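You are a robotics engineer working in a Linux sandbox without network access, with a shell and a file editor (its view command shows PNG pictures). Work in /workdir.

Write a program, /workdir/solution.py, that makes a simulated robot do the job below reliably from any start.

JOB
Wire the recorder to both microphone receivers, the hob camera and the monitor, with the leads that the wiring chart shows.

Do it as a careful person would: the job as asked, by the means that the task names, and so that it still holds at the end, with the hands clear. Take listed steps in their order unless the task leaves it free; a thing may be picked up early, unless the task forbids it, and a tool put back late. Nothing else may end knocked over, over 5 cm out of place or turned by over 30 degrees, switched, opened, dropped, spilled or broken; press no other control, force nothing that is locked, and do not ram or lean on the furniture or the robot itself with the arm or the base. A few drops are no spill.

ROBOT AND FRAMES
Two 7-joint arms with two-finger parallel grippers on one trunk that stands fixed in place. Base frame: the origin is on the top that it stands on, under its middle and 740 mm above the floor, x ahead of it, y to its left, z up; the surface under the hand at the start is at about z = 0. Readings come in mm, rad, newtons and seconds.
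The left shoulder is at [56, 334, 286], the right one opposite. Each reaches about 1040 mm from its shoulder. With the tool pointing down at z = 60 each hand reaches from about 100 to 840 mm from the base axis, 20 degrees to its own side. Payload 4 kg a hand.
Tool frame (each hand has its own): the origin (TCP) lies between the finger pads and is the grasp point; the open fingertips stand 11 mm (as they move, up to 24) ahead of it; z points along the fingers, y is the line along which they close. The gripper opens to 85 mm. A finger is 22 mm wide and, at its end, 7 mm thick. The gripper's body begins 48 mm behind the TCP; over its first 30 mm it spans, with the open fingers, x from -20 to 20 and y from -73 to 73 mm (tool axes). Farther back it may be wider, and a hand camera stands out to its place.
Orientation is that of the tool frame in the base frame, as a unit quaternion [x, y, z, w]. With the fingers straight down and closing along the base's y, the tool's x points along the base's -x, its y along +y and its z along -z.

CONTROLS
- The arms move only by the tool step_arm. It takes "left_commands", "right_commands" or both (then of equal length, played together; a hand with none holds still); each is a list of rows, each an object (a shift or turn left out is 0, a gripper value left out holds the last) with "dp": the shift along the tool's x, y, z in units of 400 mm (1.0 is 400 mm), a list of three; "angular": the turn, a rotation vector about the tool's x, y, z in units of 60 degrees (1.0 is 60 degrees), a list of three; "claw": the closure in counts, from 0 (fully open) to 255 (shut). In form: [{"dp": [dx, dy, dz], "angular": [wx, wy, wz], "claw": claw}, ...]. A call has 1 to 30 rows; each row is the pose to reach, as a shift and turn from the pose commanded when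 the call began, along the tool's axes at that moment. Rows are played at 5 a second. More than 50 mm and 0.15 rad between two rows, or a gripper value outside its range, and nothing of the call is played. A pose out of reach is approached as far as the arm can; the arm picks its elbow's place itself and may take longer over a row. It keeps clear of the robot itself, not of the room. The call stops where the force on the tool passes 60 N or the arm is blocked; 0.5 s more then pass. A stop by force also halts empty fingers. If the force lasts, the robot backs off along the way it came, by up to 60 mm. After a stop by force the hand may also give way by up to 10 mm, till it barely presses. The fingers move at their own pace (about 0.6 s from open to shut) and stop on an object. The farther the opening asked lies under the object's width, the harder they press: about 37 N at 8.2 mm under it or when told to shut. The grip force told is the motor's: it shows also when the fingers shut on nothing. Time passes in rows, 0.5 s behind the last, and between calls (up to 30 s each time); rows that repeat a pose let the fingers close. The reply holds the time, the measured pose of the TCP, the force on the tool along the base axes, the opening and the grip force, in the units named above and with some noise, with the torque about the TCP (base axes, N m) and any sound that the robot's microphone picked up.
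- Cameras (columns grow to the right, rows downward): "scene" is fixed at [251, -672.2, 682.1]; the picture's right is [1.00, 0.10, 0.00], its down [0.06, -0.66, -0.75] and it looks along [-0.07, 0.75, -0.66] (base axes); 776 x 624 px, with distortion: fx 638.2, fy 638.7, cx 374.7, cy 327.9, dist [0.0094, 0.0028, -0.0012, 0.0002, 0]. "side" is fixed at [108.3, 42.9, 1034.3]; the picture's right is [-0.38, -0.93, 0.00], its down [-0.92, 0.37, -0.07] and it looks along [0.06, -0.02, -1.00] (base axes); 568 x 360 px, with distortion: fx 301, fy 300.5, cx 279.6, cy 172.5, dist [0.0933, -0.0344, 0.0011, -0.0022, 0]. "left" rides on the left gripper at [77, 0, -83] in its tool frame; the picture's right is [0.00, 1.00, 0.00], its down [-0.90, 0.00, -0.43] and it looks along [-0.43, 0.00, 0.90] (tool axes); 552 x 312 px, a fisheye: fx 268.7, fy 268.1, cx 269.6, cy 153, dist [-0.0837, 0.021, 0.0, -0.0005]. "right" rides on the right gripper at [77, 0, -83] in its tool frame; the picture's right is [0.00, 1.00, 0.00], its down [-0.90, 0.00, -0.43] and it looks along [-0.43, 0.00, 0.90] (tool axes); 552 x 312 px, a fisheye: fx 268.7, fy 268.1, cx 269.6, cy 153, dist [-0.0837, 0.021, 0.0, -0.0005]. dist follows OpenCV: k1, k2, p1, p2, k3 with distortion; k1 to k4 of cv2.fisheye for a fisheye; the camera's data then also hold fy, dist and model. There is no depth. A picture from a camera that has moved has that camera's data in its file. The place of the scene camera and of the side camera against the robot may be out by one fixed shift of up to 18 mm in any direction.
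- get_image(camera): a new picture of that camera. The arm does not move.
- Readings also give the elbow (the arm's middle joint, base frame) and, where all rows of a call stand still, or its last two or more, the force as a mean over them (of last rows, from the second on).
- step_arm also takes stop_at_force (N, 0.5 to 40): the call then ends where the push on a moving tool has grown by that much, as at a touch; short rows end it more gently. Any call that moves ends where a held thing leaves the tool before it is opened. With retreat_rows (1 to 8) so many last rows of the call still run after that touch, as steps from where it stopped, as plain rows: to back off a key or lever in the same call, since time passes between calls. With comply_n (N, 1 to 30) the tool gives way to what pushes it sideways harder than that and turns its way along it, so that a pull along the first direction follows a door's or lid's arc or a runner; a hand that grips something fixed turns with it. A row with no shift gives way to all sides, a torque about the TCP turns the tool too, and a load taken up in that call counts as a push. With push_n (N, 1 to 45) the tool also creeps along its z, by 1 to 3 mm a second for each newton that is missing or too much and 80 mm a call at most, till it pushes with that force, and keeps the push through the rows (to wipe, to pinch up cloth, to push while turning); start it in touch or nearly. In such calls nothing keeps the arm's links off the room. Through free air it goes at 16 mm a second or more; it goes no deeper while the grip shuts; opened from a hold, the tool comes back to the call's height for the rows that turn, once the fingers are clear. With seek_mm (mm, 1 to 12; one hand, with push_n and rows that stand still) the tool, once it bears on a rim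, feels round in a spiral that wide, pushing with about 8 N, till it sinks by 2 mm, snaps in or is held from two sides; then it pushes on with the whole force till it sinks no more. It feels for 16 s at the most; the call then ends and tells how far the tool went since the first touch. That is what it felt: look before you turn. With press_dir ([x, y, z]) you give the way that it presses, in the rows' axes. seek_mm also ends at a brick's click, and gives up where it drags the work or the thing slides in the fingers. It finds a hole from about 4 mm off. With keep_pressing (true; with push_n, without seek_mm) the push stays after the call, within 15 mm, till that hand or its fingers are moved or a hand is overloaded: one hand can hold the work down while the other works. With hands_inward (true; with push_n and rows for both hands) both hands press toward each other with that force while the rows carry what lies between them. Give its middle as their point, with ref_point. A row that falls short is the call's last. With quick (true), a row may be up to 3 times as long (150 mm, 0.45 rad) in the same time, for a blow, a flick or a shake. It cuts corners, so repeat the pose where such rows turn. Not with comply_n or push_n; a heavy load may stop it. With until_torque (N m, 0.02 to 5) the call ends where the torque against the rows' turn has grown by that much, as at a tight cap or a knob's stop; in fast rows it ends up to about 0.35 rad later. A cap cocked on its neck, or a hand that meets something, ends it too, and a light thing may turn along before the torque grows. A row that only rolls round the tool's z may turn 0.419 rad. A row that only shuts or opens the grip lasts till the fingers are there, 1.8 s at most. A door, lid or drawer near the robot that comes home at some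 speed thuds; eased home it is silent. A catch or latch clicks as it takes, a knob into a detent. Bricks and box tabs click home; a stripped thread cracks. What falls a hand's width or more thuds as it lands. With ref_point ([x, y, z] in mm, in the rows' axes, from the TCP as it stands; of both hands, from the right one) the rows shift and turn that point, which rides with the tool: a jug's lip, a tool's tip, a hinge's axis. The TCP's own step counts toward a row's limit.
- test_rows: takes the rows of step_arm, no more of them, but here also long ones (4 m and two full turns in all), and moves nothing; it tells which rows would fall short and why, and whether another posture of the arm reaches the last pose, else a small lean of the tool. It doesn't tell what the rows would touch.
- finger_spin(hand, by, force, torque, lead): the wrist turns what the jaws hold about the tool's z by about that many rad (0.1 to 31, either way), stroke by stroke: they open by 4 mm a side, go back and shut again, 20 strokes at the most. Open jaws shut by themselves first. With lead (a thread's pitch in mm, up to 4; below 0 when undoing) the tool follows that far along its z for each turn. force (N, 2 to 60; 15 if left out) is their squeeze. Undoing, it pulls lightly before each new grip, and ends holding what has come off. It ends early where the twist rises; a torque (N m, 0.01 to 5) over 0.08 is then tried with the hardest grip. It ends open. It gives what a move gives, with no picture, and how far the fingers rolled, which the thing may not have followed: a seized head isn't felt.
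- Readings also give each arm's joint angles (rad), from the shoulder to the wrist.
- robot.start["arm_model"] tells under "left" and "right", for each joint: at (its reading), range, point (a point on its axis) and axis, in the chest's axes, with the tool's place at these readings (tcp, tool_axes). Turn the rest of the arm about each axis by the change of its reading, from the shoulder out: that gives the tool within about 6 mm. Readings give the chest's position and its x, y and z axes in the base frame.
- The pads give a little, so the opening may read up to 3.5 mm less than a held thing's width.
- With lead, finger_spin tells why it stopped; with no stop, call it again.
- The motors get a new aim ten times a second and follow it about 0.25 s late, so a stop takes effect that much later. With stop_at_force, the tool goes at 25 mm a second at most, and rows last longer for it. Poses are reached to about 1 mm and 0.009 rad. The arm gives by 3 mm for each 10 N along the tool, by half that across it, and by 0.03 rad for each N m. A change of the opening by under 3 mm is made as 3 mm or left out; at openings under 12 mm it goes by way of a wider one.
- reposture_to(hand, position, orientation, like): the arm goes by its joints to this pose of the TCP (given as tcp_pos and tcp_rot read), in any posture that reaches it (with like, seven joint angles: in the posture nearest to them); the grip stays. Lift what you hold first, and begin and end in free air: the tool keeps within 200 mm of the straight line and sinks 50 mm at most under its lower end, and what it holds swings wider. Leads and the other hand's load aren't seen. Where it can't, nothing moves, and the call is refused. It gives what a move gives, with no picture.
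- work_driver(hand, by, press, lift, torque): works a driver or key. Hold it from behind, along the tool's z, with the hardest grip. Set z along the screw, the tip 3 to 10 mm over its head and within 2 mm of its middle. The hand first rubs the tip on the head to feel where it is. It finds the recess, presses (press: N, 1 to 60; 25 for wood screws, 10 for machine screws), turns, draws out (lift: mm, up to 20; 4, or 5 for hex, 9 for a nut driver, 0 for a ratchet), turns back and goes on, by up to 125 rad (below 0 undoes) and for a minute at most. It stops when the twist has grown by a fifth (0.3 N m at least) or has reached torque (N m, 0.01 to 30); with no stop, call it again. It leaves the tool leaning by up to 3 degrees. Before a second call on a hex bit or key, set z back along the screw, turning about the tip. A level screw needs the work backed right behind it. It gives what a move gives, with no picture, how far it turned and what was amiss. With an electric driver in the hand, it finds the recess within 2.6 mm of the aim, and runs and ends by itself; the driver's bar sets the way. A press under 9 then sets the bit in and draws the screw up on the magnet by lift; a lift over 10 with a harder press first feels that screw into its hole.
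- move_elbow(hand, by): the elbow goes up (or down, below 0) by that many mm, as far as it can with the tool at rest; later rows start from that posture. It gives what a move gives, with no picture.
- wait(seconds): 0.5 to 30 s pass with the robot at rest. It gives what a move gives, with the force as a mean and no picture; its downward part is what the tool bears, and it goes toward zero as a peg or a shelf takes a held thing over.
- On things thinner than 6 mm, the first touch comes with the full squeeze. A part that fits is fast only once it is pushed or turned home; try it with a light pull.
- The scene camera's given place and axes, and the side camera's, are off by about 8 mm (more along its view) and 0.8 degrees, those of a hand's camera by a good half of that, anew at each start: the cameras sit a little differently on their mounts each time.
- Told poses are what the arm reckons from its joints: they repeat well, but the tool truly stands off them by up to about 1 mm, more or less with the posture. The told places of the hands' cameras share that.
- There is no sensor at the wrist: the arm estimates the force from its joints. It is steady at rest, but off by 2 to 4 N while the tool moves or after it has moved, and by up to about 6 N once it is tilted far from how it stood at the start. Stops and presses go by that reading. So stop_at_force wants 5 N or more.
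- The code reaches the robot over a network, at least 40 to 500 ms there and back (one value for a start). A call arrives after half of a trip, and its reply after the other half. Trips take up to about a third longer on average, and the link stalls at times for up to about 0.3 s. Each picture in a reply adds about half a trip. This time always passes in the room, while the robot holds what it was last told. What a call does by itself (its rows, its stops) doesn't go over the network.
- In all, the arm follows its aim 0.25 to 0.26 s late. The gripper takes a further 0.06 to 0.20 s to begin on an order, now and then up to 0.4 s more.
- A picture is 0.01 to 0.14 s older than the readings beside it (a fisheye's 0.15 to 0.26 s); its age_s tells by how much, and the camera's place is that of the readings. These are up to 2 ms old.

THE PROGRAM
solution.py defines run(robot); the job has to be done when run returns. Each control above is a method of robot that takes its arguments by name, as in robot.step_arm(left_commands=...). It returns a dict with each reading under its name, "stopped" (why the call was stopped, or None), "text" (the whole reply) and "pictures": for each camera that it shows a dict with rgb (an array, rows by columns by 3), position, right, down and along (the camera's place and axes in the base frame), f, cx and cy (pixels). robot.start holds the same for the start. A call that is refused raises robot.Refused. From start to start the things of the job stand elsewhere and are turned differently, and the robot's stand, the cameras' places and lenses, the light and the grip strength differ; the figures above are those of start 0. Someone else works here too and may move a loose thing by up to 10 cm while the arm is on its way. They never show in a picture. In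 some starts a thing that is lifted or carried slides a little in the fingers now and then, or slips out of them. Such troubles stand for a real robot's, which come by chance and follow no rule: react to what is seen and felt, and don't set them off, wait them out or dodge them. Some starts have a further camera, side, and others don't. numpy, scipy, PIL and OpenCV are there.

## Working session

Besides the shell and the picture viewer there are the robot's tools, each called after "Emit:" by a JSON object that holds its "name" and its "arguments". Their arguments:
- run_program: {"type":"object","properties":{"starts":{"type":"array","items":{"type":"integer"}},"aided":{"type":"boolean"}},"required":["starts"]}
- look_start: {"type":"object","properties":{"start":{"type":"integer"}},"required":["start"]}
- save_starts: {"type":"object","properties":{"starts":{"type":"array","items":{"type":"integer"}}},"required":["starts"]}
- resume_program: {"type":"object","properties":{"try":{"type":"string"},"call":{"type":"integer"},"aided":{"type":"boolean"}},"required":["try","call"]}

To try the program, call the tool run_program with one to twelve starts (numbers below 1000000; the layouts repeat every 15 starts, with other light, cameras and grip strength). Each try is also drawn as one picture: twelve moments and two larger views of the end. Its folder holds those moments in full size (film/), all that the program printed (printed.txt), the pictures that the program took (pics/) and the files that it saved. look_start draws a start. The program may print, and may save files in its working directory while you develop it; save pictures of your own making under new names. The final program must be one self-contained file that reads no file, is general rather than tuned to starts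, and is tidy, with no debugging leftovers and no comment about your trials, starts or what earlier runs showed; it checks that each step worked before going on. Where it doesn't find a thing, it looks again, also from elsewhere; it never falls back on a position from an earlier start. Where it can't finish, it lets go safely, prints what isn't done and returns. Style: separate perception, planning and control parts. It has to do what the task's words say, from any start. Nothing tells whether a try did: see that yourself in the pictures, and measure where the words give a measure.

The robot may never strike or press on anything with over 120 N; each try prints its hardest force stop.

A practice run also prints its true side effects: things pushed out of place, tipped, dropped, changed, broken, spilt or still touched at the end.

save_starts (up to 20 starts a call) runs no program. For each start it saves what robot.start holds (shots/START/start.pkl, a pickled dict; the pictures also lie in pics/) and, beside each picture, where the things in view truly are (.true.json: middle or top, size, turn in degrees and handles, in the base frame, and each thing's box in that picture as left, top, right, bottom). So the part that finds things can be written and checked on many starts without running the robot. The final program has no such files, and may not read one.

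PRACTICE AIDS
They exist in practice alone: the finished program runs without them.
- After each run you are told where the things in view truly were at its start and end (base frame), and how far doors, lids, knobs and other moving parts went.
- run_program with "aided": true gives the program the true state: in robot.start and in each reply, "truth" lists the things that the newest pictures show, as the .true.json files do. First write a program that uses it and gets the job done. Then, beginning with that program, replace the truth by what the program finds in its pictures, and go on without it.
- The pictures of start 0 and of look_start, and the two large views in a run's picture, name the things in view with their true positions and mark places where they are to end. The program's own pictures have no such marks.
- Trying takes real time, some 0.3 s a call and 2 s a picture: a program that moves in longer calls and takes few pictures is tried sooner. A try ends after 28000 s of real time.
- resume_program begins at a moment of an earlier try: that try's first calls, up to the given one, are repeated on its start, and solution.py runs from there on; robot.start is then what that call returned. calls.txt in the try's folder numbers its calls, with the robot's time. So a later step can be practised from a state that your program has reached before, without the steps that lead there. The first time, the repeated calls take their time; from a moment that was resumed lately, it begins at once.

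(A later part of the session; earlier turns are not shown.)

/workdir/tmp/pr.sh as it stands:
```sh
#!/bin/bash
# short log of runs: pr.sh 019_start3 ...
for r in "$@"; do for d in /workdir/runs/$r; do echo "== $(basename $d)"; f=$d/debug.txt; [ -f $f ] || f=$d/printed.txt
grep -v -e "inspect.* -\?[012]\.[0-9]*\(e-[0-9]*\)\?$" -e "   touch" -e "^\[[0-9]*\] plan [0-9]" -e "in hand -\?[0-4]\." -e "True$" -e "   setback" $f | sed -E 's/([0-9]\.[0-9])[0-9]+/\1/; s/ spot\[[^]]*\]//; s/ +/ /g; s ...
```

```bash
cd /workdir && ls runs | tail; tmp/pr.sh '023*' | head -300
```

```text
022_start10
022_start11
022_start12
022_start13
022_start14
022_start7
022_start8
023_start37
023_start42
023_start43
== 023_start37
[67] -> 8.0 l yellow ENDS plug[303 16] h107 hand9 tilt6 open55 -> [201 -57] h-11
[71] height 0
[73] width 44.1
[94] -> 1.4 r blue body plug[260 139] h-107 hand-107 tilt5 open28 -> HOST h-0
[98] height 0.6
[100] width 14.7
[123] -> 2.4 r blue body plug[219 273] h-55 hand-70 tilt0 open35 -> MIC 2 h-0
[127] height 0.2
[129] width 14.7
[151] -> 0.8 r red body plug[174 21] h-68 hand-68 tilt10 open28 -> CHEF h-0
[155] height 0.7
[157] width 14.7
[180] -> 6.0 r red cable plug[127 4] h-68 hand-71 tilt0 open20 -> [119 145] h-71
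[184] height 1.4
[186] width 3.5
[202] -> 0.5 r red body plug[162 47] h-54 hand-54 tilt10 open28 -> MIC 1 h-0
[206] height 0.7
[208] width 14.7
[228] -> 7.6 r yellow ENDS plug[253 -58] h89 hand7 tilt0 open55 -> [191 28] h7
[232] height 0
[234] width 43.8
[266] -> 1.6 l yellow body plug[173 22] h101 hand101 tilt5 open34 -> CAMERA h-0
[270] height 5.2
[273] The yellow lead: the fingers met something 5 mm too early.
[287] -> 2.7 l yellow body plug[127 14] h132 hand132 tilt10 open34 -> CAM h-0
[291] height 0.1
[293] width 21.3
[316] -> 2.8 l yellow body plug[176 18] h103 hand103 tilt5 open34 -> CAMERA h-0
[320] height -0.2
[322] width 21.3
[345] -> 2.8 l green body plug[ 128 -134] h95 hand95 tilt5 open34 -> MON h-0
[349] height 0.0
[351] width 21.3
[377] -> 8.1 r green body plug[ 173 -127] h107 hand107 tilt-40 open34 -> [178 -18] h87
[381] height 0.9
[383] width 21.3
[403] -> 0.7 l green body plug[177 -23] h93 hand93 tilt10 open34 -> MONITOR h-0
[407] height 0.1
[409] width 21.3
[414] seek [-3 0.1 0.5] 1.2 False
[415] push [-2.7 0.2 0.9] False
[440] All four leads are plugged in at both ends.
== 023_start42
[73] -> 3.5 r blue body plug[262 88] h-118 hand-118 tilt0 open28 -> HOST h0
[77] height 0.4
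[79] width 14.7
[102] -> 1.3 r blue body plug[219 271] h-88 hand-88 tilt5 open28 -> MIC 2 h0
[106] height 0.4
[108] width 14.7
[129] -> 3.9 r red body plug[251 -6] h-52 hand-52 tilt5 open28 -> CHEF h0
[133] height 0.6
[135] width 14.7
[156] -> 0.5 r red body plug[212 -35] h-51 hand-51 tilt10 open28 -> MIC 1 h0
[160] height 0.7
[162] width 14.7
[183] -> 8.2 r yellow ENDS plug[ 298 -105] h110 hand12 tilt6 open55 -> [203 -39] h-8
[187] height 0
[189] width 43.2
[211] -> 10.9 l yellow body plug[242 -76] h91 hand106 tilt5 open41 -> CAMERA h0
[214] -> 9.6 l yellow cable plug[242 -76] h91 hand95 tilt-22 open29 -> [ 94 -181] h95
[218] height 0.7
[220] width 3.5
[258] -> 5.0 l yellow body plug[123 -49] h99 hand114 tilt10 open41 -> CAM h0
[262] height -0.6
[264] width 20.8
[285] -> 1.3 l yellow body plug[212 26] h68 hand68 tilt5 open34 -> CAMERA h0
[289] height 0.2
[291] width 21.1
[312] -> 7.5 l green ENDS plug[116 -97] h110 hand28 tilt0 open55 -> [173 -71] h8
[316] height 0
[318] width 43.2
[334] -> 0.7 l green body plug[158 -77] h94 hand94 tilt10 open34 -> MONITOR h0
[338] height 0.2
[340] width 21.1
[362] -> 0.9 l green body plug[ 88 -103] h100 hand100 tilt5 open34 -> MON h0
[366] height 0.0
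[368] width 21.1
[383] inspect CAMERA 3.0
[403] All four leads are plugged in at both ends.
== 023_start43
[73] -> 1.4 r blue body plug[255 108] h-86 hand-86 tilt5 open28 -> HOST h0
[77] height 0.7
[79] width 14.9
[102] -> 0.4 r blue body plug[204 103] h-83 hand-83 tilt10 open28 -> MIC 2 h0
[106] height 0.6
[108] width 14.9
[133] -> 0.9 r red body plug[122 126] h-104 hand-104 tilt5 open28 -> CHEF h0
[137] height 0.7
[139] width 14.9
[163] -> 1.3 r red body plug[ 76 137] h-107 hand-107 tilt0 open28 -> MIC 1 h0
[167] height 0.7
[169] width 14.9
[190] -> 7.4 r yellow body plug[263 -39] h105 hand-60 tilt30 open41 -> [179 43] h-95
[194] height -0.4
[196] width 21.1
[225] -> 4.1 l yellow body plug[173 51] h118 hand118 tilt5 open34 -> CAMERA h0
[229] height -0.2
[231] width 21.1
[234] in hand 5.0
[236] seek [-0.8 -0.5 -1.8] 2.4 False
[256] -> 8.3 l yellow body plug[ 242 -226] h77 hand77 tilt15 open34 -> CAM h0
[260] height 1.7
[262] width 20.9
[284] -> 0.9 l green body plug[166 -25] h111 hand111 tilt5 open34 -> MONITOR h0
[288] height -0.3
[290] width 21.1
[312] -> 0.7 l green body plug[119 -41] h93 hand93 tilt10 open34 -> MON h0
[316] height -0.4
[318] width 21.1
[346] All four leads are plugged in at both ends.
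```

```bash
cd /workdir && cat src/1_geometry.py src/2_perception.py
```

```text
"""Wires the recorder to both microphone receivers, the hob camera and the monitor.

Parts, in order: knowledge of the equipment, geometry, perception, planning, control, the job.
Lengths are in mm, angles in rad, and poses are 4 x 4 matrices in the base frame.
"""
import itertools
import re
from dataclasses import dataclass

import cv2
import numpy as np
from scipy import ndimage, optimize
from scipy.sparse import csgraph
from scipy.spatial import KDTree
from scipy.spatial.transform import Rotation

rad = np.radians
SIDES = ("left", "right")


class Setback(Exception):
    """A step did not work out."""


# ======================================================================================
# The equipment
# ======================================================================================

@dataclass(frozen=True)
class PlugShape:
    """A kind of plug. Its frame lies in the middle of its body, with x toward the tip."""
    name: str
    width: float
    height: float
    tip_length: float
    tip_width: float
    round: bool


JACK = PlugShape("jack", 15, 15, 30, 6.4, True)
VIDEO = PlugShape("video", 21, 12, 9, 14, False)
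VIDEO_ON_EDGE = PlugShape("video, on its edge", 12, 21, 9, 5, False)
BODY_HALF = 17          # half the length of a plug's body
EDGE_RADIUS = 1.2       # of the body's edges
RELIEF = 10             # length of the black sleeve behind the body
CABLE_RADIUS = 2.3
CABLE_LENGTH = 450      # from sleeve to sleeve
SOCKET_HEIGHT = 43
SOCKET_PITCH = 48       # on the recorder
PLATE = (26.5, 18.5)    # the light plate round a socket

RECORDER_SOCKETS = (("MIC 1", JACK), ("MIC 2", JACK), ("CAM", VIDEO), ("MON", VIDEO))
CHART_ROWS = (("CHEF", "MIC 1"), ("HOST", "MIC 2"), ("CAMERA", "CAM"), ("MONITOR", "MON"))

# Boxes round the devices: depth from, depth to, half width, top; measured from their sockets.
DEVICE_BOXES = {
    "recorder": ((0, 130, 104, 76), (22, 130, 104, 84)),
    "CHEF": ((0, 115, 41, 79), (55, 115, 41, 97), (75, 140, 58, 160)),
    "HOST": ((0, 115, 41, 79), (55, 115, 41, 97), (75, 140, 58, 160)),
    "CAMERA": ((0, 110, 45, 91), (22, 60, 45, 123), (15, 90, 85, 78)),
    "MONITOR": ((0, 90, 46, 81), (26, 90, 68, 125), (36, 90, 68, 176)),
}

# Colours as (log red/green, log blue/green) against a neutral ground.
COLOURS = {"red": (1.25, 0.05), "blue": (-0.35, 0.7), "yellow": (0.33, -1.2), "green": (-0.6, -0.42)}


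# ======================================================================================
# Geometry
# ======================================================================================

def unit(vectors):
    return vectors / np.linalg.norm(vectors, axis=-1, keepdims=True)


def wrap(angle):
    return (angle + np.pi) % (2 * np.pi) - np.pi


def grid(*ranges):
    """Every combination of the values, as one flat array for each range."""
    return [values.ravel() for values in np.meshgrid(*ranges, indexing="ij")]


def frame(position, axes):
    pose = np.eye(4)
    pose[:3, :3], pose[:3, 3] = axes, position
    return pose


def shift(x=0.0, y=0.0, z=0.0):
    """Poses that only shift; like those of turn, the arguments may be arrays."""
    offset = np.stack(np.broadcast_arrays(x, y, z), axis=-1)
    poses = np.tile(np.eye(4), offset.shape[:-1] + (1, 1))
    poses[..., :3, 3] = offset
    return poses


def turn(axis, angle):
    i, j = {"x": (1, 2), "y": (2, 0), "z": (0, 1)}[axis]
    poses = np.tile(np.eye(4), np.shape(angle) + (1, 1))
    poses[..., i, i] = poses[..., j, j] = np.cos(angle)
    poses[..., j, i] = np.sin(angle)
    poses[..., i, j] = -np.sin(angle)
    return poses


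def pointing_down(heading, tilt):
    """The tool's turn with its camera behind it and its fingers tilted toward the heading."""
    return turn("z", heading) @ turn("y", np.pi - tilt)


def inverse(poses):
    return np.linalg.inv(poses)


def place(poses, points):
    """Points (..., n, 3) given in the frames of the poses, in the base frame."""
    return np.asarray(points, float) @ np.swapaxes(poses[..., :3, :3], -1, -2) + poses[..., None, :3, 3]


def heading_of(poses):
    return np.arctan2(poses[..., 1, 0], poses[..., 0, 0])


def small_move(values):
    """The pose for a shift and a rotation vector."""
    return frame(values[:3], Rotation.from_rotvec(values[3:]).as_matrix())


def separation(first, second):
    """The distance and the angle between two poses."""
    step = inverse(first) @ second
    return np.linalg.norm(step[:3, 3]), Rotation.from_matrix(step[:3, :3]).magnitude()


def blend(first, second, share):
    """The pose that lies the given share of the way between two poses."""
    step = inverse(first) @ second
    spin = Rotation.from_matrix(step[:3, :3]).as_rotvec()
    return first @ small_move(share * np.r_[step[:3, 3], spin])


# ======================================================================================
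# Perception: pictures, sockets and the chart
# ======================================================================================

class Camera:
    """A hand's fisheye camera. Its mount and its colour cast are refined during the survey."""

    def __init__(self, shot, tool):
        left, _, right = np.linalg.svd(np.array([shot["right"], shot["down"], shot["along"]], float).T)
        self.told_mount = self.mount = inverse(tool) @ frame(shot["position"], left @ right)
        self.focus = np.array([shot["f"], shot.get("fy", shot["f"])], float)
        self.middle = np.array([shot["cx"], shot["cy"]], float)
        self.lens = np.array(shot["dist"][:4], float)
        self.ground = np.zeros(2)       # the chroma of the table top

    def bend(self, angle):
        """How far from the picture's middle a ray at this angle falls, in focal lengths."""
        return angle * np.polyval([*self.lens[::-1], 1], angle ** 2)


class Picture:
    """A picture of a hand's camera, with the pose that the tool had."""

    def __init__(self, rgb, camera, tool):
        self.rgb = np.asarray(rgb, np.float32)
        self.camera = camera
        self.tool = tool

    @property
    def pose(self):
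        return self.tool @ self.camera.mount

    @property
    def eye(self):
        return self.pose[:3, 3]

    def seen(self, points):
        return (np.asarray(points, float) - self.eye) @ self.pose[:3, :3]

    def project(self, points):
        seen = self.seen(points)
        off_axis = np.hypot(seen[..., 0], seen[..., 1]) + 1e-9
        bent = self.camera.bend(np.arctan2(off_axis, seen[..., 2]))
        return seen[..., :2] * (bent / off_axis)[..., None] * self.camera.focus + self.camera.middle

    def rays(self, pixels):
        """The directions in which the pixels look."""
        outward = (pixels - self.camera.middle) / self.camera.focus + 1e-9
        angles = np.linspace(0, 1.4, 200)
        angle = np.interp(np.linalg.norm(outward, axis=1), self.camera.bend(angles), angles)[:, None]
        return np.hstack([np.sin(angle) * unit(outward), np.cos(angle)]) @ self.pose[:3, :3].T

    def distance(self, point):
        return np.linalg.norm(point - self.eye, axis=-1)

    def shows(self, points):
        """Whether the points fall into the part of the picture that neither the rim nor the fingers hide."""
        column, row = np.moveaxis(self.project(points) - self.camera.middle, -1, 0)
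        return (np.hypot(column, row) < 262) & (row > 3 - self.camera.middle[1]) & (row < 32)

    def sample(self, points, image=None):
        """The image's values at a two-dimensional array of points."""
        pixels = self.project(points).astype(np.float32)
        return cv2.remap(self.rgb if image is None else image, pixels, None, cv2.INTER_LINEAR)


def chroma(rgb):
    logs = np.log(rgb + 6)
    return np.stack([logs[..., 0] - logs[..., 1], logs[..., 2] - logs[..., 1]], axis=-1)


def tint(rgb, ground, colour):
    """How fully each pixel has the colour: 0 on the ground, about 1 on a thing of that colour."""
    full = np.array(COLOURS[colour], np.float32)
    change = chroma(rgb) - np.float32(ground)
    along, across = change @ full, np.abs(change @ np.array([-full[1], full[0]]))
    return np.clip((along - 0.8 * across) / (full @ full), 0, 1.2)


def upright_plane(x, ys, zs):
    """Points of a plane that faces the robot, with a row for each height."""
    return np.stack(np.broadcast_arrays(x, np.asarray(ys)[None, :], np.asarray(zs)[:, None]), axis=-1)


def level_plane(xs, ys, z):
    return np.stack(np.broadcast_arrays(np.asarray(xs)[:, None], np.asarray(ys)[None, :], z), axis=-1)


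@dataclass
class Sighting:
    """A socket's plate, seen in one picture along a ray of the camera's frame."""
    picture: Picture
    ray: np.ndarray
    shape: PlugShape
    score: float

    @property
    def direction(self):
        return self.picture.pose[:3, :3] @ self.ray

    @property
    def point(self):
        eye, direction = self.picture.eye, self.direction
        return eye + direction * (SOCKET_HEIGHT - eye[2]) / direction[2]

    @property
    def sharpness(self):
        """Pixels for each mm of the plate's face, roughly."""
        return self.picture.camera.focus[0] * self.direction[0] / self.picture.distance(self.point)


@dataclass
class Socket:
    """Its pose lies in the middle of its mouth, with x pointing into it."""
    shape: PlugShape
    pose: np.ndarray
    sightings: list

    def face(self, ys, zs):
        """The device's face round the socket, from the best picture of it; zs count from the socket."""
        picture = max(self.sightings, key=lambda sighting: sighting.sharpness).picture
        return picture.sample(place(self.pose, upright_plane(0, ys, zs)))


def plate_pattern(shape):
    z, y = np.mgrid[-12:12.01:0.25, -17:17.01:0.25]
    hole = np.hypot(y, z) < 3.9 if shape.round else (np.abs(y) < 7.7) & (np.abs(z) < 2.9)
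    plate = (np.abs(y) < PLATE[0] / 2) & (np.abs(z) < PLATE[1] / 2) & ~hole
    return ndimage.gaussian_filter(plate.astype(np.float32), 4)[::4, ::4].copy()


def peak_offset(three):
    return 0.5 * (three[0] - three[2]) / min(three[0] - 2 * three[1] + three[2], -1e-6)


def find_plates(picture):
    """Finds the sockets' plates by unrolling the picture onto upright planes at a range of distances."""
    grey = picture.rgb.min(axis=2)
    ys, zs = picture.eye[1] + np.arange(-330, 331), SOCKET_HEIGHT + np.arange(-20, 21)
    patterns = {shape: plate_pattern(shape) for shape in (JACK, VIDEO)}
    found = []
    for x in np.arange(240, 421, 8):
        plane = picture.sample(upright_plane(x, ys, zs), grey)
        for shape, pattern in patterns.items():
            match = cv2.matchTemplate(plane, pattern, cv2.TM_CCOEFF_NORMED)
            peaks = (match > 0.87) & (match == ndimage.maximum_filter(match, 9))
            for row, column in np.argwhere(peaks[1:-1, 1:-1]) + 1:
                near = match[row - 1:row + 2, column - 1:column + 2]
                point = np.array([x, ys[column + 17] + peak_offset(near[1]), zs[row + 12] + peak_offset(near[:, 1])])
                if picture.shows(point + [0, 0, 12]):
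                    found.append(Sighting(picture, unit(picture.seen(point)), shape, match[row, column]))
    best = []
    for sighting in sorted(found, key=lambda sighting: -sighting.score):
        if all(np.linalg.norm(sighting.point - other.point) > 25 for other in best):
            best.append(sighting)
    return best


def group_sightings(sightings):
    """Sorts the sightings into sockets, from the robot's left to its right."""
    groups = []
    for sighting in sorted(sightings, key=lambda sighting: abs(sighting.direction[1])):
        apart = [abs(sighting.point[1] - group[0].point[1]) for group in groups]
        if min(apart, default=np.inf) > 36:
            groups.append([sighting])
        elif min(apart) < 15:
            groups[int(np.argmin(apart))].append(sighting)
    return sorted(groups, key=lambda group: -group[0].point[1])


def adjust_bundle(groups):
    """Finds the sockets' places and the cameras' mounts that best explain all sightings together."""
    sightings = [sighting for group in groups for sighting in group]
    pictures = list(dict.fromkeys(sighting.picture for sighting in sightings))
    cameras = list(dict.fromkeys(picture.camera for picture in pictures))
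    of_socket = np.repeat(np.arange(len(groups)), [len(group) for group in groups])
    of_picture = [pictures.index(sighting.picture) for sighting in sightings]
    of_camera = [cameras.index(picture.camera) for picture in pictures]
    tools, rays = np.array([picture.tool for picture in pictures]), np.array([sighting.ray for sighting in sightings])
    first_places = np.array([group[0].point[:2] for group in groups])
    ends = np.cumsum([6 * len(cameras), 3 * len(pictures), 2 * len(groups)])

    def unpack(values):
        errors, sags, moves = np.split(values, ends[:2])
        mounts = [camera.told_mount @ small_move(error * [5, 5, 5, 0.008, 0.008, 0.008])
                  for camera, error in zip(cameras, errors.reshape(-1, 6))]
        return np.array(mounts), 0.4 * sags.reshape(-1, 3), first_places + moves.reshape(-1, 2)

    def row_line(places):
        return np.polyfit(places[:, 1], places[:, 0], 1) if len(places) > 1 else np.array([0, places[0, 0]])

    def misfit(values):
        mounts, sags, places = unpack(values)
        views = inverse(shift(*sags.T) @ tools @ mounts[of_camera])[of_picture]
        points = np.column_stack([places, np.full(len(places), SOCKET_HEIGHT)])[of_socket]
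        off_ray = (unit(place(views, points[:, None])[:, 0]) - rays) / 0.001
        off_row = (places[:, 0] - np.polyval(row_line(places), places[:, 1])) / 0.5
        return np.concatenate([off_ray.ravel(), off_row, values[:ends[1]]])

    values = optimize.least_squares(misfit, np.zeros(ends[2])).x
    mounts, _, places = unpack(optimize.least_squares(misfit, values, loss="soft_l1", f_scale=2).x)
    for camera, mount in zip(cameras, mounts):
        camera.mount = mount
    heading = -np.arctan(row_line(places)[0])
    return [Socket(max(group, key=lambda sighting: sighting.sharpness).shape,
                   shift(x, y, SOCKET_HEIGHT) @ turn("z", heading), group) for (x, y), group in zip(places, groups)]


def locate_sockets(sightings):
    """The sockets from left to right; the second round groups the sightings with the mounts already corrected."""
    sockets = []
    for _ in range(2 if sightings else 0):
        sockets = adjust_bundle(group_sightings(sightings))
    return sockets


def band_redness(socket):
    """The receivers carry a coloured name band under the socket: red for CHEF, blue for HOST."""
    band = chroma(socket.face(np.arange(-34, 35), np.arange(-37, -23)))
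    return np.median(band[..., 0] - band[..., 1])


def label_width(socket):
    """How wide the lettering over the socket is: OUT on the camera, IN on the monitor."""
    ys = np.arange(-24, 25)
    label = socket.face(ys, np.arange(14, 25)).min(axis=2)
    ink = np.maximum(label - np.mean(np.percentile(label, (20, 97))), 0).sum(axis=0)
    return np.sqrt((ink * ys ** 2).sum() / ink.sum())


def name_sockets(sockets):
    """Tells which socket is which, or gives None while the row is not complete."""
    shapes = [shape for _, shape in RECORDER_SOCKETS]
    for first in range(len(sockets) - 3):
        four = sockets[first:first + 4]
        steps = -np.diff([socket.pose[1, 3] for socket in four])
        if [socket.shape for socket in four] != shapes or np.abs(steps - SOCKET_PITCH).max() > 6:
            continue
        others = sockets[:first] + sockets[first + 4:]
        receivers = sorted((socket for socket in others if socket.shape is JACK), key=band_redness)
        screens = sorted((socket for socket in others if socket.shape is VIDEO), key=label_width)
        if len(receivers) == len(screens) == 2:
            names = [name for name, _ in RECORDER_SOCKETS] + ["HOST", "CHEF", "MONITOR", "CAMERA"]
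            return dict(zip(names, four + receivers + screens))
    return None


def measure_ground(pictures, sockets):
    """Gives each camera the chroma that the table in front of the devices has in its pictures."""
    x, y, _ = np.mean([socket.pose[:3, 3] for socket in sockets.values()], axis=0)
    table = level_plane(x - np.arange(15, 160, 4), y + np.arange(-300, 301, 4), 0)
    for camera in {picture.camera for picture in pictures}:
        samples = [picture.sample(table)[picture.shows(table)] for picture in pictures if picture.camera is camera]
        camera.ground = np.median(chroma(np.concatenate(samples)), axis=0)


def read_chart(picture):
    """The colours of the chart's four bars from the top down, or None where it doesn't show them."""
    ys, zs = picture.eye[1] + np.arange(-600, 601, 2), np.arange(40, 420, 2)
    sheet = picture.sample(upright_plane(600, ys, zs))
    white = sheet.min(axis=2)
    paper = np.median(chroma(sheet[white >= np.percentile(white, 96)]), axis=0)
    bars = []
    for colour in COLOURS:
        _, _, boxes, middles = cv2.connectedComponentsWithStats(np.uint8(tint(sheet, paper, colour) > 0.35))
        bars.append([(row, column, colour) for (_, _, width, _, area), (column, row) in zip(boxes[1:], middles[1:])
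                     if 35 < width < 120 and 2 < area / width < 14])
    for four in itertools.product(*bars):
        rows, columns, colours = zip(*sorted(four, reverse=True))
        if np.ptp(columns) < 25 and np.ptp(np.diff(rows)) < 8 and np.ptp(rows) > 40:
            return colours
    return None
```

```bash
cd /workdir && cat src/2b_plugs.py
```

```text
# ======================================================================================
# Perception: plugs and cables
# ======================================================================================

CABLE_STEP = 5
LYING = 13              # a cable that is no higher than this counts as lying on the table
CLOSE_LOOK = 270        # from within this distance a picture settles what lies at a place
WORST_FIT = 0.21


@dataclass(eq=False)
class Plug:
    """A plug that lies on the table, with points along its cable from the sleeve on, or that sits in a socket."""
    colour: str
    shape: PlugShape
    pose: np.ndarray
    doubt: float = 0.0
    cable: np.ndarray = None
    socket: str = None

    @property
    def place(self):
        return self.pose[:2, 3]

    @property
    def tail(self):
        return place(self.pose, [[-BODY_HALF - RELIEF, 0, 0]])[0]

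    def is_at(self, other):
        """Whether the two are of one colour and overlap, and so must be the same plug."""
        own, others = (place(plug.pose, [(x, 0, 0) for x in (-10, 0, 10)])[:, :2] for plug in (self, other))
        return self.colour == other.colour and np.linalg.norm(own[:, None] - others, axis=2).min() < 10


def ring(x, half_width, half_height, corners):
    """The corners of a cross-section of a plug: four for a box, more for a round part."""
    angles = (np.arange(corners) + 0.5) * 2 * np.pi / corners
    across = np.column_stack([half_width * np.cos(angles), half_height * np.sin(angles)]) / np.cos(np.pi / corners)
    return np.column_stack([np.full(corners, x), across])


def body_core(shape):
    """The corners of a plug's body with its rounded edges taken off."""
    halves = np.array([shape.width, shape.height]) / 2 - EDGE_RADIUS
    return np.vstack([ring(end * (BODY_HALF - EDGE_RADIUS), *halves, 16 if shape.round else 4) for end in (-1, 1)])


SLEEVE = np.vstack([ring(-BODY_HALF, 4.5, 4.5, 8), ring(-BODY_HALF - RELIEF - 8, 3.5, 3.5, 8)])


def depth_inside(picture, points, pixels):
    """How many pixels inside the outline round the points each of the pixels lies."""
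    corners = picture.project(points)
    hull = corners[cv2.convexHull(np.float32(corners), returnPoints=False)[:, 0]]
    inward = unit((np.roll(hull, -1, axis=0) - hull) @ np.array([[0, 1], [-1, 0]]))
    return (pixels @ inward.T - (hull * inward).sum(axis=1)).min(axis=1)


def pixels_round(picture, shape, pose, margin):
    """The pixels of a plug's body and of a rim round it, margin mm wide, and the pixels per mm there."""
    scale = picture.camera.focus[0] / picture.distance(pose[:3, 3])
    column, row = np.round(picture.project(pose[:3, 3])).astype(int)
    reach = int(scale * (BODY_HALF + 8 + margin)) + 2
    rows, columns = picture.rgb.shape[:2]
    pixels = np.column_stack(grid(np.arange(max(column - reach, 0), min(column + reach, columns)),
                                  np.arange(max(row - reach, 0), min(row + reach, rows))))
    depth = depth_inside(picture, place(pose, body_core(shape)), pixels)
    return pixels[depth > -(margin + EDGE_RADIUS) * scale - 1], scale


def painted(picture, image, plugs, value, margin):
    """A copy of the image with the plugs' bodies painted over."""
    image = image.copy()
    for plug in plugs:
        columns, rows = pixels_round(picture, plug.shape, plug.pose, margin)[0].T
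        image[rows, columns] = value
    return image


def fit_body(picture, strength, shape, pose):
    """Fits a lying plug's body to an image of its colour, in which hidden pixels are NaN.

    Gives the pose and how much of the colour's contrast stays unexplained. Colour outside
    the body counts less than colour that is missing in it, as it may be a cable's.
    """
    core = body_core(shape)
    pixels, scale = pixels_round(picture, shape, pose, 4.5)
    seen = strength[pixels[:, 1], pixels[:, 0]]
    usable = (depth_inside(picture, place(pose, SLEEVE), pixels) < -1) & ~np.isnan(seen)
    if usable.sum() < max(40, 0.35 * len(pixels)):
        return pose, np.inf
    pixels, seen = pixels[usable], np.minimum(seen[usable] / max(np.percentile(seen[usable], 85), 0.5), 1)

    def moved(values):
        return pose @ shift(values[0], values[1]) @ turn("z", values[2] / BODY_HALF)

    def misfit(values):
        depth = depth_inside(picture, place(moved(values), core), pixels) + EDGE_RADIUS * scale
        missing = 0.5 + 0.5 * np.tanh((depth + values[3]) / 1.3) - seen
        return np.r_[np.maximum(missing, 0.7 * missing), 0.02 * values[:3], 2 * (values[3] + 0.1)]

    result = optimize.least_squares(misfit, np.zeros(4), max_nfev=15, ftol=1e-3)
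    return moved(result.x), np.sqrt(np.mean(result.fun[:-4] ** 2))


def tail_evidence(picture, strength, pose):
    """How dark it is where the pose has its sleeve, and how fully a cable of the colour leads on from there."""
    sleeve = place(pose, level_plane(-BODY_HALF - np.arange(4, 9), (-1, 0, 1), 1))
    ground = place(pose, level_plane(np.arange(-20, 21, 5), (-18, 18), -5))
    grey = picture.rgb.max(axis=2)
    darkness = 1 - np.percentile(picture.sample(sleeve, grey), 35) / np.percentile(picture.sample(ground, grey), 75)
    fan = place(pose @ shift(-BODY_HALF - RELIEF) @ turn("z", rad(np.arange(-40, 41, 8))),
                [(-distance, 0, -1) for distance in range(3, 16, 2)])
    return darkness, np.nan_to_num(picture.sample(fan, strength), nan=0.3).mean(axis=1).max()


def fit_lying_plug(picture, strength, guess):
    """Refines a guess at a plug and tells its tip from its back; gives None where it is no plug."""
    pose = max((guess.pose, guess.pose @ turn("z", np.pi)), key=lambda way: sum(tail_evidence(picture, strength, way)))
    for _ in range(2):
        pose, unexplained = fit_body(picture, strength, guess.shape, pose)
    darkness, cable = tail_evidence(picture, strength, pose)
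    if unexplained > WORST_FIT or darkness < 0.15 or darkness + cable < 0.5:
        return None
    return Plug(guess.colour, guess.shape, pose, unexplained * picture.distance(pose[:3, 3]))


def footprint_probes(shape):
    """Points inside a plug's footprint and round it, with what its colour counts at each."""
    spread, ends = np.linspace(-1, 1, 5), np.array([-1, 1])
    along, across = spread * (BODY_HALF - 2), spread * (shape.width / 2 - 2)
    inside = np.column_stack(grid(along, across))
    rim = np.vstack([np.column_stack(grid(along, ends * (shape.width / 2 + 2.5))),
                     np.column_stack(grid(ends * (BODY_HALF + 3), across))])
    return np.vstack([inside, rim]), np.r_[np.full(len(inside), 1 / len(inside)), np.full(len(rim), -0.8 / len(rim))]


def find_along(picture, colour, shape, pose, offsets):
    """Which of the offsets a plug lies ahead of the pose on its own axis, or None where the picture shows none there.

    Seen from behind and above, its colour begins at the black sleeve and ends at the body's front edge.
    """
    strength = np.minimum(tint(picture.rgb, picture.camera.ground, colour) / 0.6, 1)
    top, poses = shape.height / 2, pose @ shift(offsets)

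    def share(xs, ys, z):
        return picture.sample(place(poses, level_plane(xs, ys, z).reshape(-1, 3)), strength).mean(axis=1)

    body = share(np.arange(0.5 - BODY_HALF, BODY_HALF), np.array([-0.3, 0, 0.3]) * shape.width, top - 0.5)
    front = share(BODY_HALF - np.arange(0.5, 5), (-2, 0, 2), top) - share(BODY_HALF + np.arange(0.5, 5), (-2, 0, 2), top)
    back = share(np.arange(0.5, 5) - BODY_HALF, (-1, 0, 1), 4.5) - share(-BODY_HALF - np.arange(0.5, 5), (-1, 0, 1), 4.5)
    best = np.argmax(2 * body + front + back)
    return offsets[best] if body[best] > 0.6 and front[best] + back[best] > 0.4 else None


class Ground:
    """A grid over the table in front of the devices."""
    CELL = 1.5

    def __init__(self, sockets):
        self.sockets = sockets
        places = np.array([socket.pose[:2, 3] for socket in sockets.values()])
        self.front = places[:, 0].min()
        self.xs = np.arange(-60, self.front + 60, self.CELL)
        self.ys = np.arange(places[:, 1].min() - 230, places[:, 1].max() + 230, self.CELL)
        self.open_cells = self.is_open(self.plane(0))

    def plane(self, height):
        return level_plane(self.xs, self.ys, height)

    def is_open(self, points):
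        """Whether the points are on the grid and in no device."""
        x, y = points[..., 0], points[..., 1]
        free = (self.xs[0] <= x) & (x <= self.xs[-1]) & (self.ys[0] <= y) & (y <= self.ys[-1])
        for socket in self.sockets.values():
            behind, beside, _ = np.moveaxis(place(inverse(socket.pose), points), -1, 0)
            free &= (behind < -1.5) | (np.abs(beside) > 44)
        return free


class Look:
    """One picture of the table, with an image of each colour (NaN where that is hidden) and the plugs that it shows."""
    HEADINGS = rad(np.arange(0, 180, 10))

    def __init__(self, picture, ground, shapes, inserted):
        self.picture = picture
        self.ground = ground
        self.searched = ndimage.binary_erosion(self.shows(ground.plane(6)), iterations=8) & ground.open_cells
        tints = {colour: tint(picture.rgb, picture.camera.ground, colour) for colour in shapes}
        strongest = np.max(list(tints.values()), axis=0)
        self.strengths, self.plugs = {}, []
        for colour, own in tints.items():
            covered = ndimage.binary_dilation(strongest > np.maximum(own, 0.4))
            self.strengths[colour] = painted(picture, np.where(covered, np.nan, own), inserted, np.nan, 1.5)
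            self.plugs += self._find_plugs(colour, shapes[colour])

    def shows(self, points):
        return self.picture.shows(points) & (self.picture.distance(points) < 1.7 * self.picture.eye[2])

    def refutes(self, plug):
        """Whether this is a close look that shows the bare table where the plug is said to lie."""
        picture = self.picture
        body = place(plug.pose, level_plane(np.arange(-12, 13, 4), (-3, 0, 3), 0))
        if picture.distance(plug.pose[:3, 3]) > CLOSE_LOOK or not picture.shows(body).all():
            return False
        rgb = picture.sample(body)
        lit = rgb.mean(axis=2) > 0.45 * np.median(picture.rgb)
        return np.mean(lit & (np.linalg.norm(chroma(rgb) - picture.camera.ground, axis=2) < 0.2)) > 0.55

    def _guess(self, strength, colour, shape):
        """The place and heading at which the shape's footprint matches the colour best, with its score."""
        fullness = np.nan_to_num(np.minimum(strength / 0.65, 1), nan=0.4)
        half = 0.3 * shape.height if shape.round else shape.height / 2 - 1.5
        footprint = self.ground.open_cells * np.minimum(
            *(self.picture.sample(self.ground.plane(shape.height / 2 + way * half), fullness) for way in (-1, 1)))
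        cells = np.argwhere((cv2.blur(footprint, (7, 7)) > 0.55) & self.searched)[:8000]
        if not len(cells):
            return 0, None
        probes, weights = footprint_probes(shape)
        turned = probes @ turn("z", -self.HEADINGS)[:, :2, :2] / self.ground.CELL
        spots = np.float32(cells[:, None] + turned.reshape(-1, 2))[..., ::-1].copy()
        scores = cv2.remap(footprint, spots, None, cv2.INTER_LINEAR).reshape(len(cells), -1, len(probes)) @ weights
        cell, heading = np.unravel_index(np.argmax(scores), scores.shape)
        x, y = self.ground.xs[cells[cell, 0]], self.ground.ys[cells[cell, 1]]
        return scores.max(), Plug(colour, shape, shift(x, y, shape.height / 2) @ turn("z", self.HEADINGS[heading]))

    def _find_plugs(self, colour, kind):
        """Guesses at the plugs one by one, and then fits each with the others out of account."""
        strength, guesses = self.strengths[colour], []
        for _ in range(3):
            rest = painted(self.picture, strength, guesses, 0, -0.5)
            score, guess = self._guess(rest, colour, kind)
            if kind is VIDEO:
                on_edge = self._guess(rest, colour, VIDEO_ON_EDGE)
                score, guess = on_edge if on_edge[0] > score + 0.05 else (score, guess)
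            if score < 0.55:
                break
            guesses.append(guess)
        fits = [fit_lying_plug(self.picture, painted(self.picture, strength, set(guesses) - {guess}, np.nan, 0), guess)
                for guess in guesses]
        return [plug for plug in fits if plug]

    def cable_rays(self, strength):
        """The rays through the middle lines of thin stripes in an image of a colour."""
        radius = CABLE_RADIUS * self.picture.camera.focus[0] / self.picture.eye[2]
        stripes = ndimage.gaussian_filter(strength, 0.55 * radius) - ndimage.gaussian_filter(strength, 2 * radius)
        middle = (stripes > 0.12) & (stripes > 0.88 * ndimage.maximum_filter(stripes, 3)) & (strength > 0.25)
        rays = self.picture.rays(np.argwhere(middle)[:, ::-1])
        rays = rays[rays[:, 2] < -0.45]
        return rays[self.picture.shows(self.picture.eye + rays)][:20000]


class Table:
    """What is known of the leads: the plugs in sockets, and from the looks since the last move the loose plugs and cables."""
    HEIGHTS = np.arange(2.5, 96, 3)
    UNSEEN = 0.3        # how much it speaks for a cable that a look can't see its place

    def __init__(self, sockets, shapes):
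        """shapes tells the kind of plug for each colour."""
        self.sockets = sockets
        self.shapes = shapes
        self.ground = Ground(sockets)
        self.inserted = {}
        self.last_seen = {}     # for each colour, where along the row of devices
        self.looks = []
        self._combine()

    def forget(self, but_last=False):
        """Drops the looks once things have moved."""
        self.looks = self.looks[-1:] if but_last else []
        self._combine()

    def loose(self, colour):
        return [plug for plug in self.plugs if plug.colour == colour]

    def twin(self, plug):
        """The plug at the lead's other end, or None where that is not known."""
        return next((other for other in [*self.inserted.values(), *self.plugs]
                     if other.colour == plug.colour and other is not plug), None)

    def baseline(self, plug):
        """How far apart along the row of devices the looks were that found the plug."""
        return np.ptp([look.picture.eye[1] for look in self.looks if any(map(plug.is_at, look.plugs))])

    def inspect(self, picture, name, colour):
        """Notes the plug that the picture shows in a socket; gives how far it stands out, or None without one."""
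        shape = self.sockets[name].shape
        home = self.sockets[name].pose @ shift(-BODY_HALF)
        ahead = find_along(picture, colour, shape, home, np.arange(-shape.tip_length - 4, 6, 0.5))
        self.inserted.pop(name, None)
        if ahead is None or not -shape.tip_length - 2 < ahead < 5:
            return None
        self.inserted[name] = Plug(colour, shape, home @ shift(min(ahead, 0)), socket=name)
        return -ahead

    def add(self, picture):
        self.looks.append(Look(picture, self.ground, self.shapes, self.inserted.values()))
        self._combine()

    def _combine(self):
        """Takes each plug from the look that shows it best, and the cables from all looks together."""
        self.plugs, self.cables = [], {}
        for plug in sorted((plug for look in self.looks for plug in look.plugs), key=lambda plug: plug.doubt):
            known = len(self.loose(plug.colour)) == 2 or any(map(plug.is_at, self.plugs))
            if not known and not any(look.refutes(plug) for look in self.looks):
                self.plugs.append(plug)
        for colour in self.shapes:
            images = {look: painted(look.picture, look.strengths[colour], self.loose(colour), np.nan, 2)
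                      for look in self.looks}
            self.cables[colour] = np.vstack([np.empty((0, 3)), *(self._locate_cable(look, images) for look in self.looks)])
        for plug in self.plugs:
            plug.cable = self._trace(plug)
            self.last_seen[plug.colour] = np.mean([other.place[1] for other in self.loose(plug.colour)])

    def _locate_cable(self, look, images):
        """Puts the cable of one look at the heights where the other looks show it too; in doubt, on the table."""
        eye, rays = look.picture.eye, look.cable_rays(np.nan_to_num(images[look]))
        points = eye + rays[:, None] * ((self.HEIGHTS - eye[2]) / rays[:, 2:])[..., None]
        others = [other for other in self.looks if np.linalg.norm(other.picture.eye - eye) > 50]
        support = np.zeros(points.shape[:2])
        for other in others if len(rays) else []:
            seen = np.where(other.picture.shows(points), other.picture.sample(points, images[other]), np.nan)
            support += np.nan_to_num(np.minimum(seen, 0.7), nan=self.UNSEEN) / len(others)
        prior = 0.15 * (self.HEIGHTS == self.HEIGHTS[0]) - 0.0012 * self.HEIGHTS
        points = points[np.arange(len(rays)), np.argmax(support + prior, axis=1)]
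        return points[self.ground.is_open(points)]

    def _trace(self, plug):
        """Follows a plug's cable over the table, across short gaps, for as long as it is seen to lie there."""
        cable = self.cables[plug.colour]
        lying = KDTree(cable[cable[:, 2] < LYING, :2])
        points, heading, unseen = [plug.tail[:2]], heading_of(plug.pose) + np.pi, 0
        bends = rad(np.arange(-36, 37, 4))
        while len(points) * CABLE_STEP < 300 and unseen < 3:
            ways = np.column_stack([np.cos(heading + bends), np.sin(heading + bends)])
            off = np.minimum(lying.query(points[-1] + ways[:, None] * np.arange(3, 13, 1.5)[:, None])[0], 5).mean(axis=1)
            best = np.argmin(off + 0.8 * np.abs(bends))
            unseen = unseen + 1 if off[best] > 3.5 else 0
            heading += bends[best]
            points.append(points[-1] + CABLE_STEP * ways[best])
        return np.array(points[:len(points) - unseen])

    def cable_points(self, without=None):
        """Points of all cables, leaving out the traced one of a loose plug."""
        cables = dict(self.cables)
        if without is not None and without.cable is not None:
            own = cables[without.colour]
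            traced = KDTree(np.vstack([without.place, (without.place + without.cable[0]) / 2, without.cable]))
            cables[without.colour] = own[(traced.query(own[:, :2])[0] > 6.5) | (own[:, 2] > LYING + 6)]
        return np.vstack(list(cables.values()))
```

```bash
cd /workdir && cat src/4_control.py
```

```text
# ======================================================================================
# Control
# ======================================================================================

class Refusal(Setback):
    """The robot turned a call down, and nothing moved."""


class Link:
    """The line to the robot, with its latest readings."""

    def __init__(self, robot):
        self.robot = robot
        self.reading = robot.start
        self.sounds = []        # a snap for each plug that went home, a pop for each that came out

    def ask(self, name, **arguments):
        try:
            return getattr(self.robot, name)(**arguments)
        except self.robot.Refused as refusal:
            raise Refusal(f"{name} was refused: {refusal}") from refusal

    def act(self, name, **arguments):
        self.reading = self.ask(name, **arguments)
        self.sounds += re.findall("snap|pop", str(self.reading.get("heard")))
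        return self.reading


class Hand:
    """One arm with its gripper and camera."""
    CLAW_COUNTS = ((0, 22, 38.4, 85.3), (255, 190, 140, 0))

    def __init__(self, link, side):
        self.link = link
        self.side = side
        self.camera = Camera(link.reading["pictures"][side], self.pose)

    def _read(self, name):
        return np.array(self.link.reading[f"{self.side}_{name}"], float)

    @property
    def pose(self):
        return frame(self._read("tcp_pos"), Rotation.from_quat(self._read("tcp_rot")).as_matrix())

    @property
    def posture(self):
        return self._read("joint angles")

    @property
    def width(self):
        return float(self._read("width"))

    def picture(self):
        self.link.act("wait", seconds=0.5)
        return Picture(self.link.ask("get_image", camera=self.side)["pictures"][self.side]["rgb"], self.camera, self.pose)

    def _rows(self, poses, stride):
        """Rows of step_arm that pass through the poses, at most stride mm apart."""
        origin, rows = inverse(self.pose), []
        for last, pose in zip([self.pose, *poses], poses):
            distance, angle = separation(last, pose)
            count = max(1, int(np.ceil(max(distance / stride, angle / 0.12))))
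            for share in np.arange(1, count + 1) / count:
                step = origin @ blend(last, pose, share)
                spin = Rotation.from_matrix(step[:3, :3]).as_rotvec()
                rows.append({"dp": (step[:3, 3] / 400).tolist(), "angular": (spin / rad(60)).tolist()})
        return rows

    def _step(self, rows, **options):
        return self.link.act("step_arm", **{f"{self.side}_commands": rows}, **options)

    def can_glide(self, poses):
        rows = self._rows(poses, np.inf)[:30]
        return "fall short" not in self.link.ask("test_rows", **{f"{self.side}_commands": rows})["text"]

    def glide(self, poses, stride=35, **guard):
        """Moves the tool through the poses on straight lines and makes sure that it arrived."""
        poses = list(poses)
        while poses:
            count = max(n for n in range(1, len(poses) + 1) if n == 1 or len(self._rows(poses[:n], stride)) < 30)
            for way in (poses[:count], poses[count - 1:count]):
                rows = self._rows(way, stride)
                stopped = self._step(rows + rows[-1:], **guard)["stopped"]
                distance, angle = separation(self.pose, way[-1])
                if stopped or distance < 3 and angle < 0.04:
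                    break
            if stopped or distance > 5 or angle > 0.06:
                raise Setback(f"the {self.side} hand did not arrive ({stopped or f'{distance:.0f} mm short'})")
            poses = poses[count:]

    def feel(self, pose, force):
        """Moves slowly toward the pose until something pushes back; tells whether it did."""
        stride = max(4, separation(self.pose, pose)[0] / 29)
        return bool(self._step(self._rows([pose], stride), stop_at_force=force)["stopped"])

    def seek(self, direction, tip):
        """Feels round for a hole and pushes into it. The tool gives way about the tip, a point in its own frame."""
        self._step([{}] * 10, push_n=30, seek_mm=5, press_dir=(self.pose[:3, :3].T @ direction).tolist(), ref_point=tip.tolist())

    def open_to(self, width):
        """Sets the opening; 0 shuts the fingers on whatever is between them."""
        self._step([{"claw": int(round(np.interp(width, *self.CLAW_COUNTS)))}] * 2)

    def repose(self, arm, way, stretch):
        """Goes through the postures by the joints, in stretches short enough to keep to the planned line."""
        for posture in way:
            count = int(np.ceil(np.abs(posture - self.posture).max() / stretch))
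            for like in np.linspace(self.posture, posture, count + 1)[1:]:
                pose = arm.pose(like)
                stopped = self.link.act("reposture_to", hand=self.side, position=pose[:3, 3].tolist(), like=like.tolist(),
                                        orientation=Rotation.from_matrix(pose[:3, :3]).as_quat().tolist())["stopped"]
                if stopped or separation(self.pose, pose)[0] > 15:
                    raise Setback(f"the {self.side} arm did not arrive ({stopped or 'out of reach'})")


class Arms:
    """Moves one arm at a time through free air, with the other parked at its own side."""

    def __init__(self, robot):
        self.link = Link(robot)
        self.hands = {side: Hand(self.link, side) for side in SIDES}
        self.models = {side: ArmModel(robot.start, side) for side in SIDES}
        self.room = Room(self.models)
        self.cameras = [block(x, y, z, bottom=z) for x, y, z in
                        (shot["position"] for name, shot in robot.start["pictures"].items() if name not in SIDES)]
        self.router = Router(self.room)
        self.parked = set()

    @property
    def working_hand(self):
        return self.hands[min(SIDES, key=self.change_cost)]

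    def rise(self):
        """Lifts both hands off their starting places, up and away from the chart."""
        for hand in self.hands.values():
            x, _, z = hand.pose[:3, 3]
            hand.glide([shift(min(0, 380 - x), 0, max(0, 400 - z)) @ hand.pose], stride=45)
            hand.open_to(TRAVEL_OPENING)

    def _obstacle(self, side):
        return self.room.arm_blocks(side, self.hands[side].posture)

    def _travel(self, side, posture):
        hand, others = self.hands[side], self._obstacle(opposite(side))
        try:
            hand.repose(self.models[side], self.router.route(side, hand.posture, posture, others), stretch=0.7)
        except Refusal:
            hand.repose(self.models[side], self.router.route(side, hand.posture, posture, others), stretch=0.25)

    def park(self, side):
        """Brings the hand out to the arm's own side, and away from the fixed cameras."""
        if side in self.parked:
            return
        x, y, _ = self.models[side].base
        forward, outward, heading = grid((-100, 0, 120, 240), (330, 240), rad(np.arange(0, 360, 30)))
        poses = shift(x + forward, y + np.sign(y) * outward, 400) @ pointing_down(heading, 0)
        hiding = 1 - gap(self.cameras, hand_balls(poses, TRAVEL_OPENING), HAND_RADII, most=150) / 150
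        costs = 3 * hiding + (330 - outward) / 100 + np.abs(forward - 60) / 200
        posture = self.router.best_posture(side, self.hands[side].posture, poses, costs, self._obstacle(opposite(side)))[1]
        if posture is None:
            raise Setback(f"no place to park the {side} arm")
        self._travel(side, posture)
        self.parked.add(side)

    def go(self, side, posture):
        self.park(opposite(side))
        self.parked.discard(side)
        self._travel(side, posture)
        return self.hands[side]

    def retire(self):
        """Leaves both hands well clear of the work."""
        for side in sorted(SIDES, key=lambda side: self.hands[side].pose[2, 3]):
            try:
                self.park(side)
            except Setback as setback:
                print(f"The {side} arm stays where it is: {setback}.")

    def starts(self):
        """Each arm's posture, with what it costs to change over to that arm."""
        return {side: (hand.posture, self.change_cost(side)) for side, hand in self.hands.items()}

    def change_cost(self, side):
        return 1.0 if side in self.parked and opposite(side) not in self.parked else 0.0

    def look(self, poses, costs, sides=SIDES):
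        """Takes a picture from the best of the tool poses that an arm can reach, or gives None."""
        options = [(*self.router.best_posture(side, self.hands[side].posture, poses, costs + self.change_cost(side),
                                              self.room.parked(opposite(side))), side) for side in sides]
        for _, posture, side in sorted(options, key=lambda option: option[0]):
            try:
                if posture is not None:
                    return self.go(side, posture).picture()
            except Setback as setback:
                print(f"No look with the {side} hand: {setback}.")
        return None


class Handling:
    """Carries out a move with one hand, which already hovers over its spot."""
    SNAG = 11           # a pull of so many N on the cable ends a carry

    def __init__(self, hand, move):
        self.hand = hand
        self.move = move
        self.path = move.path
        self.taken = False

    @property
    def holding(self):
        return self.taken and self.hand.width > 2

    def _check_hold(self, square=False):
        """Makes sure by their opening that the fingers hold the thing, and if asked that they hold it squarely."""
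        under, over = self.move.leeway
        if not -under < self.hand.width - self.move.width < (1.8 if square else over):
            raise Setback(f"the fingers hold {self.hand.width:.1f} mm instead of {self.move.width:.1f} mm")

    def take(self):
        """Feels its way down to the table, shuts the fingers and makes sure of what they hold."""
        hand, grasp = self.hand, self.path[GRASP]
        hand.open_to(self.move.opening)
        if not hand.can_glide(self.path[:GRASP + 1]):
            raise Setback("the hand can't reach down there")
        hand.glide(self.path[:ABOVE + 1], stride=25)
        height = hand.pose[2, 3] - grasp[2, 3] + 1.2 if hand.feel(shift(z=-5) @ grasp, force=6) else 0
        print("   height", round(height, 1))
        if height > 4.5:
            raise Setback(f"the fingers met something {height:.0f} mm too early")
        hand.glide([shift(z=height) @ grasp])
        hand.open_to(0)
        print("   width", hand.width)
        self.path = shift(z=hand.pose[2, 3] - grasp[2, 3]) @ self.path
        self._check_hold()
        self.taken = True
        self._check_hold(square=bool(self.move.socket))

    def carry(self):
        """Goes along the path up to its last step."""
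        self.hand.glide(self.path[GRASP + 1:-1], stride=22, stop_at_force=self.SNAG)
        self._check_hold()

    def lay_down(self):
        self.hand.feel(self.path[-1], force=7)

    def put_back(self, way):
        """Goes back as far as the cable lets it, and feels its way down from there."""
        try:
            self.hand.glide(way[:-1], stride=22, stop_at_force=self.SNAG)
        finally:
            self.hand.feel(shift(z=way[-1][2, 3] - self.hand.pose[2, 3]) @ self.hand.pose, force=7)

    def plug_in(self, socket):
        """From just before the socket's mouth, feels the plug in and pushes till it snaps home."""
        hand, plug, home = self.hand, self.move.plug, self.path[-1]
        seat = socket.pose @ shift(-BODY_HALF)
        stand_off = socket.shape.tip_length + STAND_OFF
        ahead = find_along(hand.picture(), plug.colour, plug.shape, seat @ shift(-stand_off), np.arange(-14, 14.1, 0.5))
        print("   in hand", ahead)
        if ahead is None or abs(ahead) > 10:
            raise Setback("the plug has shifted in the fingers")
        for _ in range(3):
            depth = self._push_home(socket, home)
            if depth is None:
                return
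            jammed = hand.pose
            if depth > 4:
                home = straightened(home, jammed, socket)
            hand.glide([shift(*(-(depth + 8) * seat[:3, 0])) @ jammed, shift(*(-stand_off * seat[:3, 0])) @ home], stride=6)
            self._check_hold(square=True)
        raise Setback("the plug did not go home")

    def _push_home(self, socket, home):
        """Gives None once the plug has snapped in, else how deep its tip got."""
        hand, inward, length = self.hand, socket.pose[:3, 0], socket.shape.tip_length
        heard_before = len(hand.link.sounds)

        def snapped():
            return "snap" in hand.link.sounds[heard_before:]

        def depth():
            return length + (hand.pose[:3, 3] - home[:3, 3]) @ inward

        touched = hand.feel(shift(*(8 * inward)) @ home, force=7)
        print("   touch", (hand.pose[:3, 3] - home[:3, 3]).round(1))
        if touched and not snapped() and depth() < 9:
            hand.seek(inward, place(inverse(home) @ socket.pose, [[length, 0, 0]])[0])
            print("   seek", (hand.pose[:3, 3] - home[:3, 3]).round(1), round(np.degrees(separation(hand.pose, home)[1]), 1), snapped())
        if touched and not snapped() and depth() > 2:
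            hand.feel(shift(*((length - depth() + 35) * inward)) @ hand.pose, force=30)
            print("   push", (hand.pose[:3, 3] - home[:3, 3]).round(1), snapped())
        return None if snapped() else depth()

    def let_go(self):
        """Opens the fingers and draws them out upward between their pads' planes, then also away from the devices."""
        hand = self.hand
        hand.open_to(max(hand.width + 10, self.move.release if self.taken else self.move.opening))
        closing = hand.pose[:3, 1]
        clear = shift(*(28 * unit(np.array([0, 0, 1]) - closing[2] * closing))) @ hand.pose
        back = 15 if self.move.socket and clear[2, 3] > self.path[-1][2, 3] + 15 else 0
        hand.glide([clear, shift(-back, 0, max(125 - clear[2, 3], 25)) @ clear])
        hand.open_to(TRAVEL_OPENING)
```

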